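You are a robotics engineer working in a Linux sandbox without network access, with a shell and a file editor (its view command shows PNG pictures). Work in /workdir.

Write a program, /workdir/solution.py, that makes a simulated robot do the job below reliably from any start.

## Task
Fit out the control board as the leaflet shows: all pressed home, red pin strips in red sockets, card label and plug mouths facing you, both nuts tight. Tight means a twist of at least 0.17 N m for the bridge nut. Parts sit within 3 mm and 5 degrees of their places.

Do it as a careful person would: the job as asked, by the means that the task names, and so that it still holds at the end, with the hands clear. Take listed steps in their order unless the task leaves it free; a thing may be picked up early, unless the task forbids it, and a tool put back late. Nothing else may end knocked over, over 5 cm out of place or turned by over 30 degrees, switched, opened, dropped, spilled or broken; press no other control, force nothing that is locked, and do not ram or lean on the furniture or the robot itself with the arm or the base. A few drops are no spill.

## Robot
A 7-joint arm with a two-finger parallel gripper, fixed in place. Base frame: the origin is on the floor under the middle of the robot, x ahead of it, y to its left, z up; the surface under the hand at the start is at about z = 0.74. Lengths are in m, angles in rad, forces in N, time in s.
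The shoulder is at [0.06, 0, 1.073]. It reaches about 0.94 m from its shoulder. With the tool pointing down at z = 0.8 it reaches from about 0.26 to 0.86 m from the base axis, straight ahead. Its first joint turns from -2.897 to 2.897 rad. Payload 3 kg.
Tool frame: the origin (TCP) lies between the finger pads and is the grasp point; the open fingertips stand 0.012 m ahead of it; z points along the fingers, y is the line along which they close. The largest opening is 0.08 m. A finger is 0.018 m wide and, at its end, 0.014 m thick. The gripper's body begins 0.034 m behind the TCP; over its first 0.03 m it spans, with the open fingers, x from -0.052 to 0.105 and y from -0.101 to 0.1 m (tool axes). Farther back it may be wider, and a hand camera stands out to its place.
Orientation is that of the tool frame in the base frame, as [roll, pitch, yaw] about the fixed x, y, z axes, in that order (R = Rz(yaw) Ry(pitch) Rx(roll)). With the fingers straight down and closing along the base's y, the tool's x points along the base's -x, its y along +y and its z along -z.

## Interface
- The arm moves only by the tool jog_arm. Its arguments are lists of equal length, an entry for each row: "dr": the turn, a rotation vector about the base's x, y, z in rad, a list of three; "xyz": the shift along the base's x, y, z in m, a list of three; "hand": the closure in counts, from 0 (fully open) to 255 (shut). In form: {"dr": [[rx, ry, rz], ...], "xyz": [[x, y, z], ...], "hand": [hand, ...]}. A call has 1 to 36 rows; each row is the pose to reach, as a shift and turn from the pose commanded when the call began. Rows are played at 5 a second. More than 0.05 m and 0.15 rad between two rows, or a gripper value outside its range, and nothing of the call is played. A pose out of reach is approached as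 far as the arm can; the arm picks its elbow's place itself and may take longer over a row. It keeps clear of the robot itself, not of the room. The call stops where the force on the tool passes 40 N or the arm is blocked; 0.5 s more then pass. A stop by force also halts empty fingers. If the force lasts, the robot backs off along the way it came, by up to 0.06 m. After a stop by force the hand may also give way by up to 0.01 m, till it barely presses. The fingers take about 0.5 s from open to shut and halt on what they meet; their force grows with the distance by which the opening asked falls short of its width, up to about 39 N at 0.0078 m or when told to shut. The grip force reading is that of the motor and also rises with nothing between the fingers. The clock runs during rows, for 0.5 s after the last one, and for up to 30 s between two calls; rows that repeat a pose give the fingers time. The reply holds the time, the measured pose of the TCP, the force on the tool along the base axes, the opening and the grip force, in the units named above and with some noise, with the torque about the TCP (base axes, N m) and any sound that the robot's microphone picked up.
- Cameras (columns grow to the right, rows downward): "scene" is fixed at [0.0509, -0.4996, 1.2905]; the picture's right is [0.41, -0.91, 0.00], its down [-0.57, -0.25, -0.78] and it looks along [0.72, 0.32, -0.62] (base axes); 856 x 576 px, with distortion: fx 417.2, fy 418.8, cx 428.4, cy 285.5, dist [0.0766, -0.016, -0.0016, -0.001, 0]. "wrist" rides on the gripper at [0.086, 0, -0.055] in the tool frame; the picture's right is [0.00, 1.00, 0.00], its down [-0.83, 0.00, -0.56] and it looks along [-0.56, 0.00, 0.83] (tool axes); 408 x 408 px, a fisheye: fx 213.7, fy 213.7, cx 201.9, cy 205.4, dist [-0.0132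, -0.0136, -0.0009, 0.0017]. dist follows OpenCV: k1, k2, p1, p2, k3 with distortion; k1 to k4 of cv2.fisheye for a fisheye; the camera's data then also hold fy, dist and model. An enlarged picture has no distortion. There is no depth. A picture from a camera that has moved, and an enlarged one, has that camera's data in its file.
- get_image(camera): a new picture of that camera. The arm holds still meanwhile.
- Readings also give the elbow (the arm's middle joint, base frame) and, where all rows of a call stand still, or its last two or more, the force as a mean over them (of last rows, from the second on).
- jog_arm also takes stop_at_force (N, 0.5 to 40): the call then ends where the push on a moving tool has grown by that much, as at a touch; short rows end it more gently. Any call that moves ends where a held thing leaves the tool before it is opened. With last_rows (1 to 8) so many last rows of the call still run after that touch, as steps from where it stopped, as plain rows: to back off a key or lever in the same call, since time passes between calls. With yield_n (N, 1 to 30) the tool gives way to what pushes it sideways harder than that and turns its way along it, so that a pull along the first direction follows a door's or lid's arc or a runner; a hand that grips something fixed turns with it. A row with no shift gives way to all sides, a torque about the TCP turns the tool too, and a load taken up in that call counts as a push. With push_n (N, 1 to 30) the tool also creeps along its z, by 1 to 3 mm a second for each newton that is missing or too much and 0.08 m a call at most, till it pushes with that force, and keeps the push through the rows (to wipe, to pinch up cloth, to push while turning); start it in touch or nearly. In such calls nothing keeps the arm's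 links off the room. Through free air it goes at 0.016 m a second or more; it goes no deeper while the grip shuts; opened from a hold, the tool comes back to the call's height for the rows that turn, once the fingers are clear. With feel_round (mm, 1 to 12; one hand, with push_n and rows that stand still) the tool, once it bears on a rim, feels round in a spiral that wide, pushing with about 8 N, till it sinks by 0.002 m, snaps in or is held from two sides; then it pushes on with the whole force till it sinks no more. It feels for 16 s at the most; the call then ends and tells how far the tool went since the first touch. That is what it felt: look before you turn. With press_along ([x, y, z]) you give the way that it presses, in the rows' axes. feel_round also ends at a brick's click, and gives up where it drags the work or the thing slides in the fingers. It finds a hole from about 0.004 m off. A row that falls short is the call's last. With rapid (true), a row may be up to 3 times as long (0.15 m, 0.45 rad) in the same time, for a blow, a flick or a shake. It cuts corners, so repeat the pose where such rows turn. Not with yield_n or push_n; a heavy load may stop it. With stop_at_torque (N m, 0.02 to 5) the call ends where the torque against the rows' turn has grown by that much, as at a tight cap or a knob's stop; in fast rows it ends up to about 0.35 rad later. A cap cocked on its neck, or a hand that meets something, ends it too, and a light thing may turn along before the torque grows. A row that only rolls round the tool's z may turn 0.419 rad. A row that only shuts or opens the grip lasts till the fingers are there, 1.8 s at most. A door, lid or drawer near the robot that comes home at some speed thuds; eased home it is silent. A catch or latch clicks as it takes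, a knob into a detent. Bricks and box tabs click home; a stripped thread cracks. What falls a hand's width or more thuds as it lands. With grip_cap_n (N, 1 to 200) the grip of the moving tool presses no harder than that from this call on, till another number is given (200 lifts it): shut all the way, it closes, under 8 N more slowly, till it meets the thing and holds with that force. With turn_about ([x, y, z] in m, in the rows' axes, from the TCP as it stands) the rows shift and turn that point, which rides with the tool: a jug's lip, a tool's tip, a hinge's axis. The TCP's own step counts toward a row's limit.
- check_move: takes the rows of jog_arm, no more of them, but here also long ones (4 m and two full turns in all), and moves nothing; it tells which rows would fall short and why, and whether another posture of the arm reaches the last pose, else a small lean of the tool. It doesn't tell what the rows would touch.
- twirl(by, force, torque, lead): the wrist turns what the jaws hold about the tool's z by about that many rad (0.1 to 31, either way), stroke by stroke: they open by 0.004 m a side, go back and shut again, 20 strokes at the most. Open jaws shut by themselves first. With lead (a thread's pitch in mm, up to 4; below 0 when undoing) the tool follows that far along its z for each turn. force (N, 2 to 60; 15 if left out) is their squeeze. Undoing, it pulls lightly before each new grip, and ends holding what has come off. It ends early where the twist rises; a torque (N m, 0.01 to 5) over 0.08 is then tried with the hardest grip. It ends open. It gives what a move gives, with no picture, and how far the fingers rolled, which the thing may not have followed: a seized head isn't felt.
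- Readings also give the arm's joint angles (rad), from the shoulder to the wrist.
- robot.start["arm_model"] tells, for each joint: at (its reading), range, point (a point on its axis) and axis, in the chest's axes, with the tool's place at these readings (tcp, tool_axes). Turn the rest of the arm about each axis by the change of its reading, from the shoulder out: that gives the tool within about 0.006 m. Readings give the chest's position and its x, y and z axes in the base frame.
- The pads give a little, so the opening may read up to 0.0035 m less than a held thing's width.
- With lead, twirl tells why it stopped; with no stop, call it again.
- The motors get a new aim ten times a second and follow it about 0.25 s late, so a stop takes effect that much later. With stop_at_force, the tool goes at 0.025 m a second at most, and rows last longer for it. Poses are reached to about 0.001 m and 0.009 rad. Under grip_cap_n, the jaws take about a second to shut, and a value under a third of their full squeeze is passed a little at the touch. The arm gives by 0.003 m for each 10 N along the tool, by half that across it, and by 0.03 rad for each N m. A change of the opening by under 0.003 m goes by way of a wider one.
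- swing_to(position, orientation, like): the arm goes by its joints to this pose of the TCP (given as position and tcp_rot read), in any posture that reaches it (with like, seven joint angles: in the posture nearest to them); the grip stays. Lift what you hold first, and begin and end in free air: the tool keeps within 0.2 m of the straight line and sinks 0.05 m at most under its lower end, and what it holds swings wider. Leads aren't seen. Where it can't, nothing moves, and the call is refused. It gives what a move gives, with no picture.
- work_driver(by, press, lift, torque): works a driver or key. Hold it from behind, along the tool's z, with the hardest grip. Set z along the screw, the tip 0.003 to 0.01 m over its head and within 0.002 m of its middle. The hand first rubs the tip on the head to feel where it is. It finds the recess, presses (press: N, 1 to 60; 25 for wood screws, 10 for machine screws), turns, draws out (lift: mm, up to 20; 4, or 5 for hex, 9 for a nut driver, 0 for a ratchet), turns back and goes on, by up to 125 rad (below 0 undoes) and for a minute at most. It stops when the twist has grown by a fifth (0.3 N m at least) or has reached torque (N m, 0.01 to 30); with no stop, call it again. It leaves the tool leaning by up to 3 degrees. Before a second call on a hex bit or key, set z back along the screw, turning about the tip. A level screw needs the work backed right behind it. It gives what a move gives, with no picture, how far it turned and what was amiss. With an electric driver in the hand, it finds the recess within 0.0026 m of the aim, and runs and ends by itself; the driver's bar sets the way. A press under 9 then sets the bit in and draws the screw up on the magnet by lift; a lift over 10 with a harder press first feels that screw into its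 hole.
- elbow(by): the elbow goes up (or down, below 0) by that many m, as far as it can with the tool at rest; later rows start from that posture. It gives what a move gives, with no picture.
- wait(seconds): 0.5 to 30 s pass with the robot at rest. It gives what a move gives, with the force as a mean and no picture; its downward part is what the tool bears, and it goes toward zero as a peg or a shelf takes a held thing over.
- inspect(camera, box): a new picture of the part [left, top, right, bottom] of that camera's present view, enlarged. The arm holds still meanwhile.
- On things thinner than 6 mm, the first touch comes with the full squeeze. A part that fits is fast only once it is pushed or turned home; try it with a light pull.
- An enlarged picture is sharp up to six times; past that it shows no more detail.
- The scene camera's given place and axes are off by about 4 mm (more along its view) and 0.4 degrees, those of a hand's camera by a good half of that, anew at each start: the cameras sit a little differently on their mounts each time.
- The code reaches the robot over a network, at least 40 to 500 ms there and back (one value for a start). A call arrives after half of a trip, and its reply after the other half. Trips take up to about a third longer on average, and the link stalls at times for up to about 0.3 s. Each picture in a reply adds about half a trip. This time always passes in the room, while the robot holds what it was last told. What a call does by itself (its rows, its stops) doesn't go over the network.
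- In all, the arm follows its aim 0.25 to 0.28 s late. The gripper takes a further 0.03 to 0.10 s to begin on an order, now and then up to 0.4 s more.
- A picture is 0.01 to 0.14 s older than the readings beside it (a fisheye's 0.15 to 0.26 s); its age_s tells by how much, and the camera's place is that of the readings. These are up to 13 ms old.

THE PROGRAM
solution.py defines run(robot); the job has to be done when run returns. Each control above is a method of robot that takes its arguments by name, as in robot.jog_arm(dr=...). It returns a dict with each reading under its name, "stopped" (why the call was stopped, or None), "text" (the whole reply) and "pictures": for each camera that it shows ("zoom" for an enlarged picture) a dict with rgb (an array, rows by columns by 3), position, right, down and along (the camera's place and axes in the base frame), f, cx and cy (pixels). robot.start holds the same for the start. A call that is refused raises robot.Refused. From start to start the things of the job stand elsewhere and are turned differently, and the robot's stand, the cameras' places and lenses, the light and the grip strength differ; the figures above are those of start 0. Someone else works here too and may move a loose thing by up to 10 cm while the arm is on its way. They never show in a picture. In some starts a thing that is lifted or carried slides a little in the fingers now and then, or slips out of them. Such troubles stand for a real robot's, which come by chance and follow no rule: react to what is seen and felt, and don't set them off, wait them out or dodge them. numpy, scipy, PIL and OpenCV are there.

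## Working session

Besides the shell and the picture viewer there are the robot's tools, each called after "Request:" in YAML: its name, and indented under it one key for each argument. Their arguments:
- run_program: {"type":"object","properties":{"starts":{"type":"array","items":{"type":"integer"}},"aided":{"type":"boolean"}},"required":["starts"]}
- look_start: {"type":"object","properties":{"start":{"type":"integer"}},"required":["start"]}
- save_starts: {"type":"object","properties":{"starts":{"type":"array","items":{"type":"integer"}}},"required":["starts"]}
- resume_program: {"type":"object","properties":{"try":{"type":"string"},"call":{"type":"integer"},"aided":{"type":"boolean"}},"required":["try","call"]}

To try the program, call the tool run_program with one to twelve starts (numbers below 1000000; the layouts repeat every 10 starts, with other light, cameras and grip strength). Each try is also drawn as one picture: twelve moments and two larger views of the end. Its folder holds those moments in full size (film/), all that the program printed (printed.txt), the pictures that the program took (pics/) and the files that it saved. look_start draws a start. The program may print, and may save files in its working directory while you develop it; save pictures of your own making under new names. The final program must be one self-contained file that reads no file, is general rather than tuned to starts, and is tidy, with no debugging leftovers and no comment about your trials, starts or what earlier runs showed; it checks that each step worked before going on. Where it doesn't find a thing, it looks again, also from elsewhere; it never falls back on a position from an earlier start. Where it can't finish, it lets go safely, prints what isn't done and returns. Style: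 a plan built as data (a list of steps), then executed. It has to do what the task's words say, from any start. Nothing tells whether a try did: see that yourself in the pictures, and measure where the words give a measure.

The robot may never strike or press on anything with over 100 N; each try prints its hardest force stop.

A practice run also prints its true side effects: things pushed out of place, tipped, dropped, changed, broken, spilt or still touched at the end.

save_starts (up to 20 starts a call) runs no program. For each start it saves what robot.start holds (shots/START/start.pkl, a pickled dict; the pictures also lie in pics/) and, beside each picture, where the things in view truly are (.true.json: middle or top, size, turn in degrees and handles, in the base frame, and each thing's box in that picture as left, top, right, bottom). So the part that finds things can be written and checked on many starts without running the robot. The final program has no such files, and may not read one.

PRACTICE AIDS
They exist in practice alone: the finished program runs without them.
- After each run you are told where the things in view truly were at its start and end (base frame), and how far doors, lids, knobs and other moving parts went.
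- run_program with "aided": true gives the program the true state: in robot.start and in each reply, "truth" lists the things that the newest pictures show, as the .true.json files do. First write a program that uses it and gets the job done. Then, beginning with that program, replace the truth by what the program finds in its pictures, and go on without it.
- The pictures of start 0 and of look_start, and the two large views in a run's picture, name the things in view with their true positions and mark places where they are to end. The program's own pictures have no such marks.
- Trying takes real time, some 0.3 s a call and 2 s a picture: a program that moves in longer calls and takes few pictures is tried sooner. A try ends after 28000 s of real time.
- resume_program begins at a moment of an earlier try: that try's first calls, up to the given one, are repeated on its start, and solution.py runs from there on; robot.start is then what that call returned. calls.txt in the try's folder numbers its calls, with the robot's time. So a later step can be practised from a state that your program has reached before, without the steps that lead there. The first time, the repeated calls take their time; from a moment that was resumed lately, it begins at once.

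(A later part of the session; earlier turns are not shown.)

```bash
cd /workdir; cat src/50_arm.py src/20_models.py
```

```text
# ---------------------------------------------------------------- the arm's reach and bulk

WIDEST = 0.08
FINGER_POINTS = np.vstack([shell(PAD, 2.5 * MM)] + [shell(solid, 4 * MM) for solid in FINGER[1:]])
BODY_POINTS = np.vstack([shell(solid, 8 * MM) for solid in HAND] + [shell(WRIST, 16 * MM)])
BALL = sphere(60)


def downward(yaw, pitch=0):
    """The tool pointing down with its camera looking toward yaw; pitch leans the hand that way and lifts the camera."""
    return turn("z", yaw) @ turn("y", pitch) @ np.diag([-1.0, 1, -1])


def yaw_of(T):
    return heading(T[:3, 1]) - 90


def finger_points(least, most=0):
    """Points on the fingers as they move between two openings."""
    openings = np.linspace(least, most, int((most - least) / 0.028) + 2) if most > least else [least]
    return np.vstack([(FINGER_POINTS + [0, opening / 2, 0]) * [1, side, 1] for opening in openings for side in SIDES])


def hand_gap(T, heights, fingers):
    """How far the hand could sink before it touches something."""
    return min(heights.gap(apply(T, fingers), heights.near), heights.gap(apply(T, BODY_POINTS), heights.wide))


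class Chain:
    """The arm's joints."""

    def __init__(self, start):
        model, chest = start["arm_model"], pose(np.array(start["chest axes"]).T, start["chest position"])
        self.zero, (self.lo, self.hi) = np.array(model["at"]), np.array(model["range"]).T + [[0.1], [-0.1]]
        self.lo[3] = 0.65   # keeps the elbow from locking
        self.points, self.axes = apply(chest, model["point"]), unit(np.array(model["axis"]) @ chest[:3, :3].T)
        self.tool = chest @ pose(Rotation.from_matrix(np.array(model["tool_axes"]).T).as_matrix(), model["tcp"])
        self.wrist = apply(inverse(self.tool), self.points[5])
        self.stretch = norm(self.forward(np.r_[self.zero[:3], self.lo[3:]])[1][5] - self.points[1])

    def spare(self, goal):
        """How much of the arm's stretch a pose leaves unused."""
        shoulder = apply(inverse(goal), self.points[1])
        return self.stretch - np.hypot(norm(shoulder[:2]) - norm(self.wrist[:2]), shoulder[2] - self.wrist[2])

    def forward(self, q):
        """The tool's pose, and each joint's point and axis."""
        R, shift, (points, axes) = np.eye(3), np.zeros(3), np.empty((2, 7, 3))
        for k in range(7):
            points[k], axes[k] = R @ self.points[k] + shift, R @ self.axes[k]
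            R = R @ rotmat(self.axes[k] * (q[k] - self.zero[k]))
            shift = points[k] - R @ self.points[k]
        return pose(R, shift) @ self.tool, points, axes

    def solve(self, goal, q):
        """Joint angles near q for a pose, with the elbow as upright as may be, and the error that is left."""
        weight = np.array([1, 1, 1, 0.25, 0.25, 0.25])
        for k in range(40):
            T, points, axes = self.forward(q)
            error = np.r_[goal[:3, 3] - T[:3, 3], rotvec(goal[:3, :3] @ T[:3, :3].T)] * weight
            J = np.c_[np.cross(axes, T[:3, 3] - points), axes].T * weight[:, None]
            pull, free = -q * [0, 0, 0.7, 0, 0.05, 0, 0] * (k < 20), np.ones(7)
            for _ in range(3):
                part = J * free
                step = pull * free + part.T @ np.linalg.solve(part @ part.T + 1e-4 * np.eye(6), error - part @ pull)
                stuck = ((q <= self.lo) & (step < 0)) | ((q >= self.hi) & (step > 0))
                if not stuck.any():
                    break
                free[stuck] = 0
            q = np.clip(q + step * min(1, 0.4 / (np.abs(step).max() + 1e-9)), self.lo, self.hi)
            if np.abs(step).max() < 2e-3:
                break
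        return q, norm(error)

    def posture(self, goal, margin=0.0):
        """Easy joint angles for a pose, or None; the margin keeps the wrist's roll and the elbow's swivel off their limits."""
        azimuth = np.radians(heading(goal[:3, 3] - self.points[0]))
        middle = (self.lo[6] + self.hi[6]) / 2
        roll = middle + wrapped(azimuth - np.radians(yaw_of(goal)) - middle, 2 * np.pi)
        for seed in (roll, 2 * middle - roll) if abs(roll - middle) > 2.2 else (roll,):
            q, error = self.solve(goal, np.clip([azimuth, 0.4, 0, 2, 0, 0.8, seed], self.lo, self.hi))
            if error < MM and abs(q[2]) < 0.65 - margin and self.lo[6] + margin <= q[6] <= self.hi[6] - margin:
                return q
        return None

    def bulk(self, q):
        """Points on the forearm and the wrist."""
        _, points, axes = self.forward(q)
        middles = [*np.linspace(points[3], points[4], 6), *(points[5] + 0.065 * side * axes[5] for side in SIDES)]
        return (np.array(middles)[:, None] + 0.06 * BALL).reshape(-1, 3)

    def reaches(self, goal, heights):
        q = self.posture(goal, margin=0.14)
        return q is not None and heights.gap(self.bulk(q), heights.wide) > 0


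# ---------------------------------------------------------------- driving the arm

ROW_SHIFT, ROW_TURN, SWING_HEIGHT = 0.04, 7, 0.16


def straight(A, B, step=ROW_SHIFT):
    count = int(max(norm(B[:3, 3] - A[:3, 3]) / step, degrees_apart(A, B) / ROW_TURN)) + 1
    return [blend(A, B, k / count) for k in range(1, count + 1)]


class Arm:
    """Drives the arm. The tool lands a little beside its aim, anew each time, so the aim is kept track of apart."""

    def __init__(self, robot, world):
        self.robot, self.world, self.reading = robot, world, robot.start
        self.chain, self.camera = Chain(robot.start), Camera(robot.start["pictures"]["wrist"], self.T)
        self.aim, self.landings = self.T, 0     # the commanded pose, and the number of readings that it rests on
        self.asked = self.opening               # the opening that the hand is told to keep
        self.load = None                        # the thing in the hand, with its pose in the tool's frame
        self.sounds = ""

    @property
    def T(self):
        return pose(Rotation.from_euler("xyz", self.reading["tcp_rot"]).as_matrix(), self.reading["position"])

    @property
    def q(self):
        return np.array(self.reading["joint angles"])

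    @property
    def opening(self):
        return self.reading["opening"]

    @property
    def force(self):
        return np.array(self.reading.get("mean force", self.reading["ft_force"]))

    def heed(self, reply, aim=None):
        """Take in the reply to a move, with the aim that it left if that is known; says why it was stopped, if it was."""
        self.reading, self.sounds = reply, self.sounds + str(reply.get("heard", ""))
        self.aim, self.landings = (self.T, 0) if aim is None or reply["stopped"] else (aim, self.landings)
        return reply["stopped"]

    def jog(self, rows, **options):
        """Play poses as rows, in as many calls as that takes; says why it was stopped, if it was."""
        plain, start = "push_n" not in options, self.aim
        calm = len(rows) > 1 and np.allclose(rows[-1], rows[-2])
        while rows:
            aim = self.aim
            count = next((k for k, row in enumerate(rows) if k == 36 or degrees_apart(row, aim) > 140), len(rows))
            if degrees_apart(rows[0], aim) > 8.5 or norm(rows[0][:3, 3] - aim[:3, 3]) > 0.049:
                return "the arm fell short"
            try:
                reply = self.robot.jog_arm(
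                    xyz=[(row[:3, 3] - aim[:3, 3]).tolist() for row in rows[:count]],
                    dr=[rotvec(row[:3, :3] @ aim[:3, :3].T).tolist() for row in rows[:count]],
                    hand=[int(round(255 * np.clip(1 - self.asked / WIDEST, 0, 1)))] * count, **options)
            except self.robot.Refused as refusal:
                return f"refused: {refusal}"
            if stopped := self.heed(reply, rows[count - 1] if plain else None):
                return stopped
            if norm((self.T - self.aim)[:3, 3]) > 6 * MM + 0.4 * MM * norm(self.force) or degrees_apart(self.T, self.aim) > 3:
                self.heed(dict(reply, heard=""))
                return "the arm fell short"
            rows = rows[count:]
        if plain and calm and norm((self.aim - start)[:3, 3]) > MM and norm(self.force) < 2:
            self.landings += 1
            self.aim = blend(self.aim, self.T, max(1 / self.landings, 0.25))
        return None

    def play(self, rows, **options):
        if stopped := self.jog(rows, **options):
            raise Trouble(stopped)

    def rest(self, rows, **options):
        self.play([self.aim] * rows, **options)

    def plumb(self, goal, step=2.5 * MM):
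        """Rows straight up or down to a pose."""
        height = self.aim[2, 3] - goal[2, 3]
        return [shifted(goal, z * UP) for z in np.linspace(height, 0, int(abs(height) / step) + 2)[1:]] + [goal] * 2

    def rise(self, height):
        self.play(self.plumb(shifted(self.aim, height * UP), 4 * MM))

    def open_to(self, opening):
        self.asked = opening
        self.rest(3)

    def push(self, force, rows, **options):
        """Bear straight down with a force."""
        self.rest(rows, push_n=force, press_along=[0, 0, -1], **options)

    def swing(self, goal, q):
        angles = Rotation.from_matrix(goal[:3, :3]).as_euler("xyz")
        try:
            reply = self.robot.swing_to(position=goal[:3, 3].tolist(), orientation=angles.tolist(), like=q.tolist())
        except self.robot.Refused:
            return
        if stopped := self.heed(reply):
            raise Trouble(stopped)
        self.play(straight(self.aim, shifted(goal, 2 * MM * UP)) + [shifted(goal, 2 * MM * UP)] * 2)

    def outline(self):
        """Points on the hand and on what it holds."""
        points = [finger_points(self.opening, self.asked)[::5], BODY_POINTS]
        if self.load:
            points.append(apply(self.load.T, self.load.kind.shape.cloud[::3]))
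        return np.vstack(points)

    def ways(self, goal):
        """Ways to a pose, the lowest first: rows up and across, the joint angles there, and rows in and down."""
        start, base, level = self.aim, self.chain.points[0], self.world.level
        short = norm((goal - start)[:2, 3]) < 0.2 and degrees_apart(start, goal) < 20 and abs(self.q[2]) < 0.4
        for height, radius in itertools.product((0.05, 0.09, 0.13)[:3 * short] + (0.17, 0.22, 0.29, 0.36), (1, 0.6, 0.45)):
            z = max(level + height, min(start[2, 3], goal[2, 3]))
            ups = [shifted(T, max(z - T[2, 3], 0) * UP) for T in (start, goal)]
            outs = [(T[:3, 3] - base) * [1, 1, 0] for T in ups]
            a, b = [shifted(T, -unit(out) * max(norm(out) - radius, 0)) for T, out in zip(ups, outs)]
            if not short and self.world.heights().gap(apply(b, BODY_POINTS), self.world.heights().far) < 0.09:
                continue
            qa, qb = self.chain.solve(a, self.q)[0], self.chain.posture(b)
            if qb is None:
                continue
            turns = [self.chain.forward(qa + share * (qb - qa))[0] for share in np.linspace(0, 1, 9)]
            count = int(max(norm((b - a)[:3, 3]) / ROW_SHIFT, 8 * max(map(degrees_apart, turns, turns[1:])) / ROW_TURN)) + 1
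            across = [pose(self.chain.forward(qa + k / count * (qb - qa))[0][:3, :3], a[:3, 3] + k / count * (b - a)[:3, 3])
                      for k in range(1, count)]
            out = straight(start, ups[0]) + [ups[0]] + straight(ups[0], a) + across + [b]
            yield out, qb, straight(b, ups[1]) + [ups[1]] + straight(ups[1], goal, ROW_SHIFT / 2), out[len(straight(start, ups[0])):] + straight(b, ups[1])

    def travel(self, goal):
        """Go to a pose by the lowest way that keeps well clear of everything."""
        heights, points = self.world.heights(), self.outline()
        way = next((way for grown in (heights.far, heights.wide) for way in self.ways(goal)
                    if all(heights.gap(apply(T, points), grown) > 5 * MM for T in way[3])), None)
        if way is None:
            raise Trouble("no clear way for the arm")
        out, q, down, _ = way
        stopped = self.jog(out)
        if stopped and "short" not in stopped:
            raise Trouble(stopped)
        if np.abs(self.q - q).max() > 0.35 and out[-1][2, 3] > self.world.level + SWING_HEIGHT:
            sweep = [self.chain.forward(self.q + share * (q - self.q))[0] for share in np.linspace(0, 1, 12)]
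            if all(heights.gap(apply(T, points), heights.far) > 0.035 for T in sweep):
                self.swing(out[-1], q)
        if norm((self.T - out[-1])[:3, 3]) > 0.015 or degrees_apart(self.T, out[-1]) > 3:
            raise Trouble("the arm fell short")
        self.play([row for row in down if norm((row - out[-1])[:3, 3]) > MM] + [goal] * 2)

    def wide_view(self):
        picture = self.robot.get_image(camera="wrist")["pictures"]["wrist"]
        return View(self.camera.undistorted(picture), self.camera, self.opening)

    def close_view(self, point, radius=32 * MM):
        reply = self.robot.inspect(camera="wrist", box=self.camera.box(self.T, point, radius))
        return View(reply["pictures"]["zoom"], self.camera, self.opening)


# ---------------------------------------------------------------- the kit, in mm
# A part's origin lies under its middle, level with its pins' tips. Its axes are the board's once it is
# fitted: x to the right, y to the back, z up. The board's and the trays' origins lie on the table.

DRIVER_ROW, FUSE_ROW, PLUG_ROW = 40, -4, -46
COLUMNS = (-90, -56, -22)
DECK, POST, SHOULDER, STUD = 12, 106, 42.5, 60
TRAY_FLOOR, HOLDER_TOP = 4, 12.5
LEAFLET_LEAN = 28.7


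def pin_strips(row):
    strips = [box("red", 0, row, 20.25, 2.65, 6.1, 8.9), box("black", 0, -row, 20.25, 2.65, 6.1, 8.9)]
    return strips + [box("any", 2.54 * (k - 3.5), s * row, 0.7, 0.7, 0, 6.1) for k in range(8) for s in SIDES]


def driver(colour):
    sink = [box(colour, 0, 0, 13.95, 11.95, 10.4, 12.6)]
    sink += [box(colour, 3.145 * k, 0, 1.4, 11.95, 12.6, 21.9) for k in range(-2, 3)]
    return sink + [box("any", 0, 0, 20.3, 12.5, 8.9, 10.4)] + pin_strips(6.35)


def fuse(colour):
    body = [box(colour, 0, 0, 18.2, 4.5, 6.2, 16.5, 0.4), box(colour, 0, 0, 19.1, 5.4, 16.5, 18.4, 0.3)]
    return body + [box("metal", 4.6 * s, 0, 5, 1, 0, 6.2) for s in SIDES]


def plug():
    solids = [box("green", 0, 0, 16.6, 13, 8, 23, 0.8), box("green", 0, 0, 14, 7, 0, 8, 0.5)]
    for s in SIDES:
        solids += [disc("metal", 3.8 * s, 0, 3.35, 23, 23.35), box("black", 3.8 * s, -6.55, 5, 0.1, 11.5, 17.5)]
    return solids


def relay():
    blades = [box("metal", 5 * s, 4.5 * t, 5, 0.8, 0, 7.6) for s in SIDES for t in SIDES]
    return [box("white", 0, 0, 23, 16, 7.6, 29.6, 0.8)] + blades


def radio():
    return [box("metal", 0, 0, 18, 14, 10.4, 16.35, 0.4), box("black", 0, 0, 26, 18, 8.9, 10.4)] + pin_strips(8.9)


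def card():
    label = [box("metal", 0, -1.1, 20, 0.1, 19.7, 30.2), box("red", 0, -1.1, 20, 0.1, 15, 19.7)]
    return [box("blue", 0, 0, 24, 2.1, 0, 32, 0.2)] + label


def stick():
    return [box("purple", 0, 0, 15.8, 7.9, 6, 38.3, 1.6), box("metal", 0, 0, 8.4, 2.4, 0, 6)]


def nut():
    return [disc("metal", 0, 0, 23.2, 3.1, 13.1), disc("metal", 0, 0, 12, 0, 3.1), disc("any", 0, 0, 6.6, 13.1, 13.1)]


def bridge():
    solids = [box("orange", 0, 0, 232, 44, 0, 4.3)]
    for s in SIDES:
        solids += [box("black", 45 * s, 0, 39.7, 39.7, 4.3, 14.4), disc("any", POST * s, 0, 6.2, 4.3, 4.3)]
    return solids


def board():
    solids = [box("green", 0, 0, 230, 135, 2, DECK), box("black", 30, -2, 19.65, 19.65, DECK, 13.4),
              box("metal", 94, -46, 12.15, 6.1, DECK, 19.3), box("metal", 88, -2, 27.8, 5.8, DECK, 23.9)]
    for s, strip in zip(SIDES, ("black", "red")):
        solids += [box("black", 0, 76.5 * s, 249.5, 2.6, 0, 15.7), box("black", 123.45 * s, 0, 2.6, 150.4, 0, 15.7),
                   disc("yellow", POST * s, DRIVER_ROW, 10.7, DECK, SHOULDER),
                   disc("yellow", POST * s, DRIVER_ROW, 4.5, SHOULDER, STUD),
                   box("black", 16, -44 + 4.5 * s, 18.5, 4.3, DECK, 21),
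                   box(strip, 55, -42 + 9 * s, 22, 4.76, DECK, 20.5)]
        solids += [box(strip, x, DRIVER_ROW + 6.35 * s, 22.15, 4.72, DECK, 20.6) for x in range(-75, 76, 30)]
    for x in range(-75, 76, 30):
        solids += [box("white", x, 63.1, 13, 5.1, DECK, 19.4),
                   box("blue" if x < 30 else "yellow", x, 56, 18.35, 4.55, DECK, DECK)]
    for x, colour in zip(COLUMNS, ("red", "blue", "yellow")):
        solids += [box("black", x, FUSE_ROW, 18.05, 4.63, DECK, 20.9), box(colour, x, FUSE_ROW, 26.4, 9.4, DECK, DECK),
                   box("green", x, PLUG_ROW, 17.8, 10.8, DECK, 20.9)]
    return solids


def tray(holders, rails=()):
    solids = [box("grey", 0, 0, 244, 244, 0, TRAY_FLOOR)]
    for s in SIDES:
        solids += [box("grey", 0, 123.5 * s, 250, 3, 0, 10.5, 1), box("grey", 123.5 * s, 0, 3, 244, 0, 10.5, 1)]
    for x, y, wide, deep, top in holders:
        solids += [box("grey", x, y, wide, deep, TRAY_FLOOR, top), box("any", x, y, wide - 4.3, deep - 4.4, top, top)]
    return solids + [box("grey", x, -70, 8, 52, TRAY_FLOOR, 14) for x in rails]


DRIVER_HOLDERS = [(x, y + 6.35 * s, 24, 6.9, HOLDER_TOP) for x in (-75, 0, 75) for y in (80, 10) for s in SIDES]
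FUSE_HOLDERS = [(x, 80, 20.1, 6.8, HOLDER_TOP) for x in (-90, -30, 30)]
CARD_HOLDER, STICK_HOLDER = (30, -70, 30, 8, 16), (88, -70, 14.2, 8.2, 11.2)
PLUG_HOLDERS = [(x, 5, 19.8, 12.9, HOLDER_TOP) for x in (-90, -30, 30)]
OTHER_HOLDERS = [(x, -70 + row * s, wide, 6.9, HOLDER_TOP) for x, row, wide in ((-90, 4.5, 21), (-30, 9, 24)) for s in SIDES]


@dataclass(eq=False)
class Kind:
    name: str
    solids: list
    handed: bool = False        # whether its front differs from its back
    holders: list = ()          # trays and their holders that it stands in, if it can't stand on the table
    step: float = 1.5

    @cached_property
    def shape(self):
        return Shape(self.solids, self.step * MM)

    @cached_property
    def sketches(self):
        return Sketches(self.shape)

    @cached_property
    def downs(self):
        """The directions, in its own frame, that can point down when it lies still on a table."""
        planes = ConvexHull(self.shape.corners - self.shape.middle).equations
        feet = -planes[:, :3] * planes[:, 3:]
        return np.unique(planes[(feet @ planes[:, :3].T + planes[:, 3] < 1e-9).all(1), :3].round(6), axis=0)

    @property
    def tongue(self):
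        """How far it goes into a socket, in mm."""
        return min([solid.lo[2] / MM for solid in self.solids if solid.lo[2] > 0] + [12])

    @property
    def round(self):
        return self.solids[0].round


BOARD = Kind("board", board(), step=2.5)
DRIVER_TRAY = Kind("driver tray", tray(DRIVER_HOLDERS, (-75, 75)), step=2.5)
FITTINGS_TRAY = Kind("fittings tray", tray(FUSE_HOLDERS + PLUG_HOLDERS + OTHER_HOLDERS + [CARD_HOLDER, STICK_HOLDER]), step=2.5)
BLADE_SLOTS = [(FITTINGS_TRAY, holder) for holder in FUSE_HOLDERS] + [(DRIVER_TRAY, holder) for holder in DRIVER_HOLDERS[::2]]
BLUE_DRIVER = Kind("blue driver", driver("blue"), True)
GOLD_DRIVER = Kind("gold driver", driver("yellow"), True)
FUSES = [Kind(colour + " fuse", fuse(colour), holders=BLADE_SLOTS) for colour in ("red", "blue", "yellow")]
PLUG = Kind("plug", plug(), True)
RELAY = Kind("relay", relay())
RADIO = Kind("radio module", radio(), True)
CARD = Kind("memory card", card(), True, [(FITTINGS_TRAY, CARD_HOLDER)])
STICK = Kind("memory stick", stick(), holders=[(FITTINGS_TRAY, STICK_HOLDER)])
NUT = Kind("nut", nut())
BRIDGE = Kind("fan bridge", bridge(), step=3)
COLOURLESS = (RELAY, RADIO, NUT)
LEAFLET = Kind("leaflet", [box("any", 0, 1, 420, 2, 0, 295)], step=8)
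LEAFLET_FOOT = Kind("leaflet's foot", [box("any", 0, 95, 420, 194, 0, 6)], step=20)


@dataclass(eq=False)
class Thing:
    kind: Kind
    T: np.ndarray
    exact: bool = False         # whether its pose comes from a close look
    views: list = field(default_factory=list)

    @property
    def middle(self):
        return apply(self.T, self.kind.shape.middle)

    @property
    def tilt(self):
        return degrees_between(self.T[:3, 2], UP)


# The hand in the tool's frame, in mm.

def span(x, y, z):
    return Solid("any", np.array([min(x), min(y), min(z)]) * MM, np.array([max(x), max(y), max(z)]) * MM)


FINGERTIP = 12.3 * MM
PAD = span((-9, 9), (0, 14.5), (-6, 12.3))
FINGER = [PAD, span((-10.5, 10.5), (8, 21), (-14, -4)), span((-10.5, 10.5), (8, 28), (-34, -12))]
PALM = span((-21, 21), (-102, 102), (-100, -34))
HAND = [PALM, span((-53, -20), (-16, 16), (-95, -47)), span((70, 104), (-15, 15), (-90, -56.5)),
        span((20, 75), (-8, 8), (-100, -62))]
WRIST = span((-52, 52), (-90, 52), (-260, -100))
```

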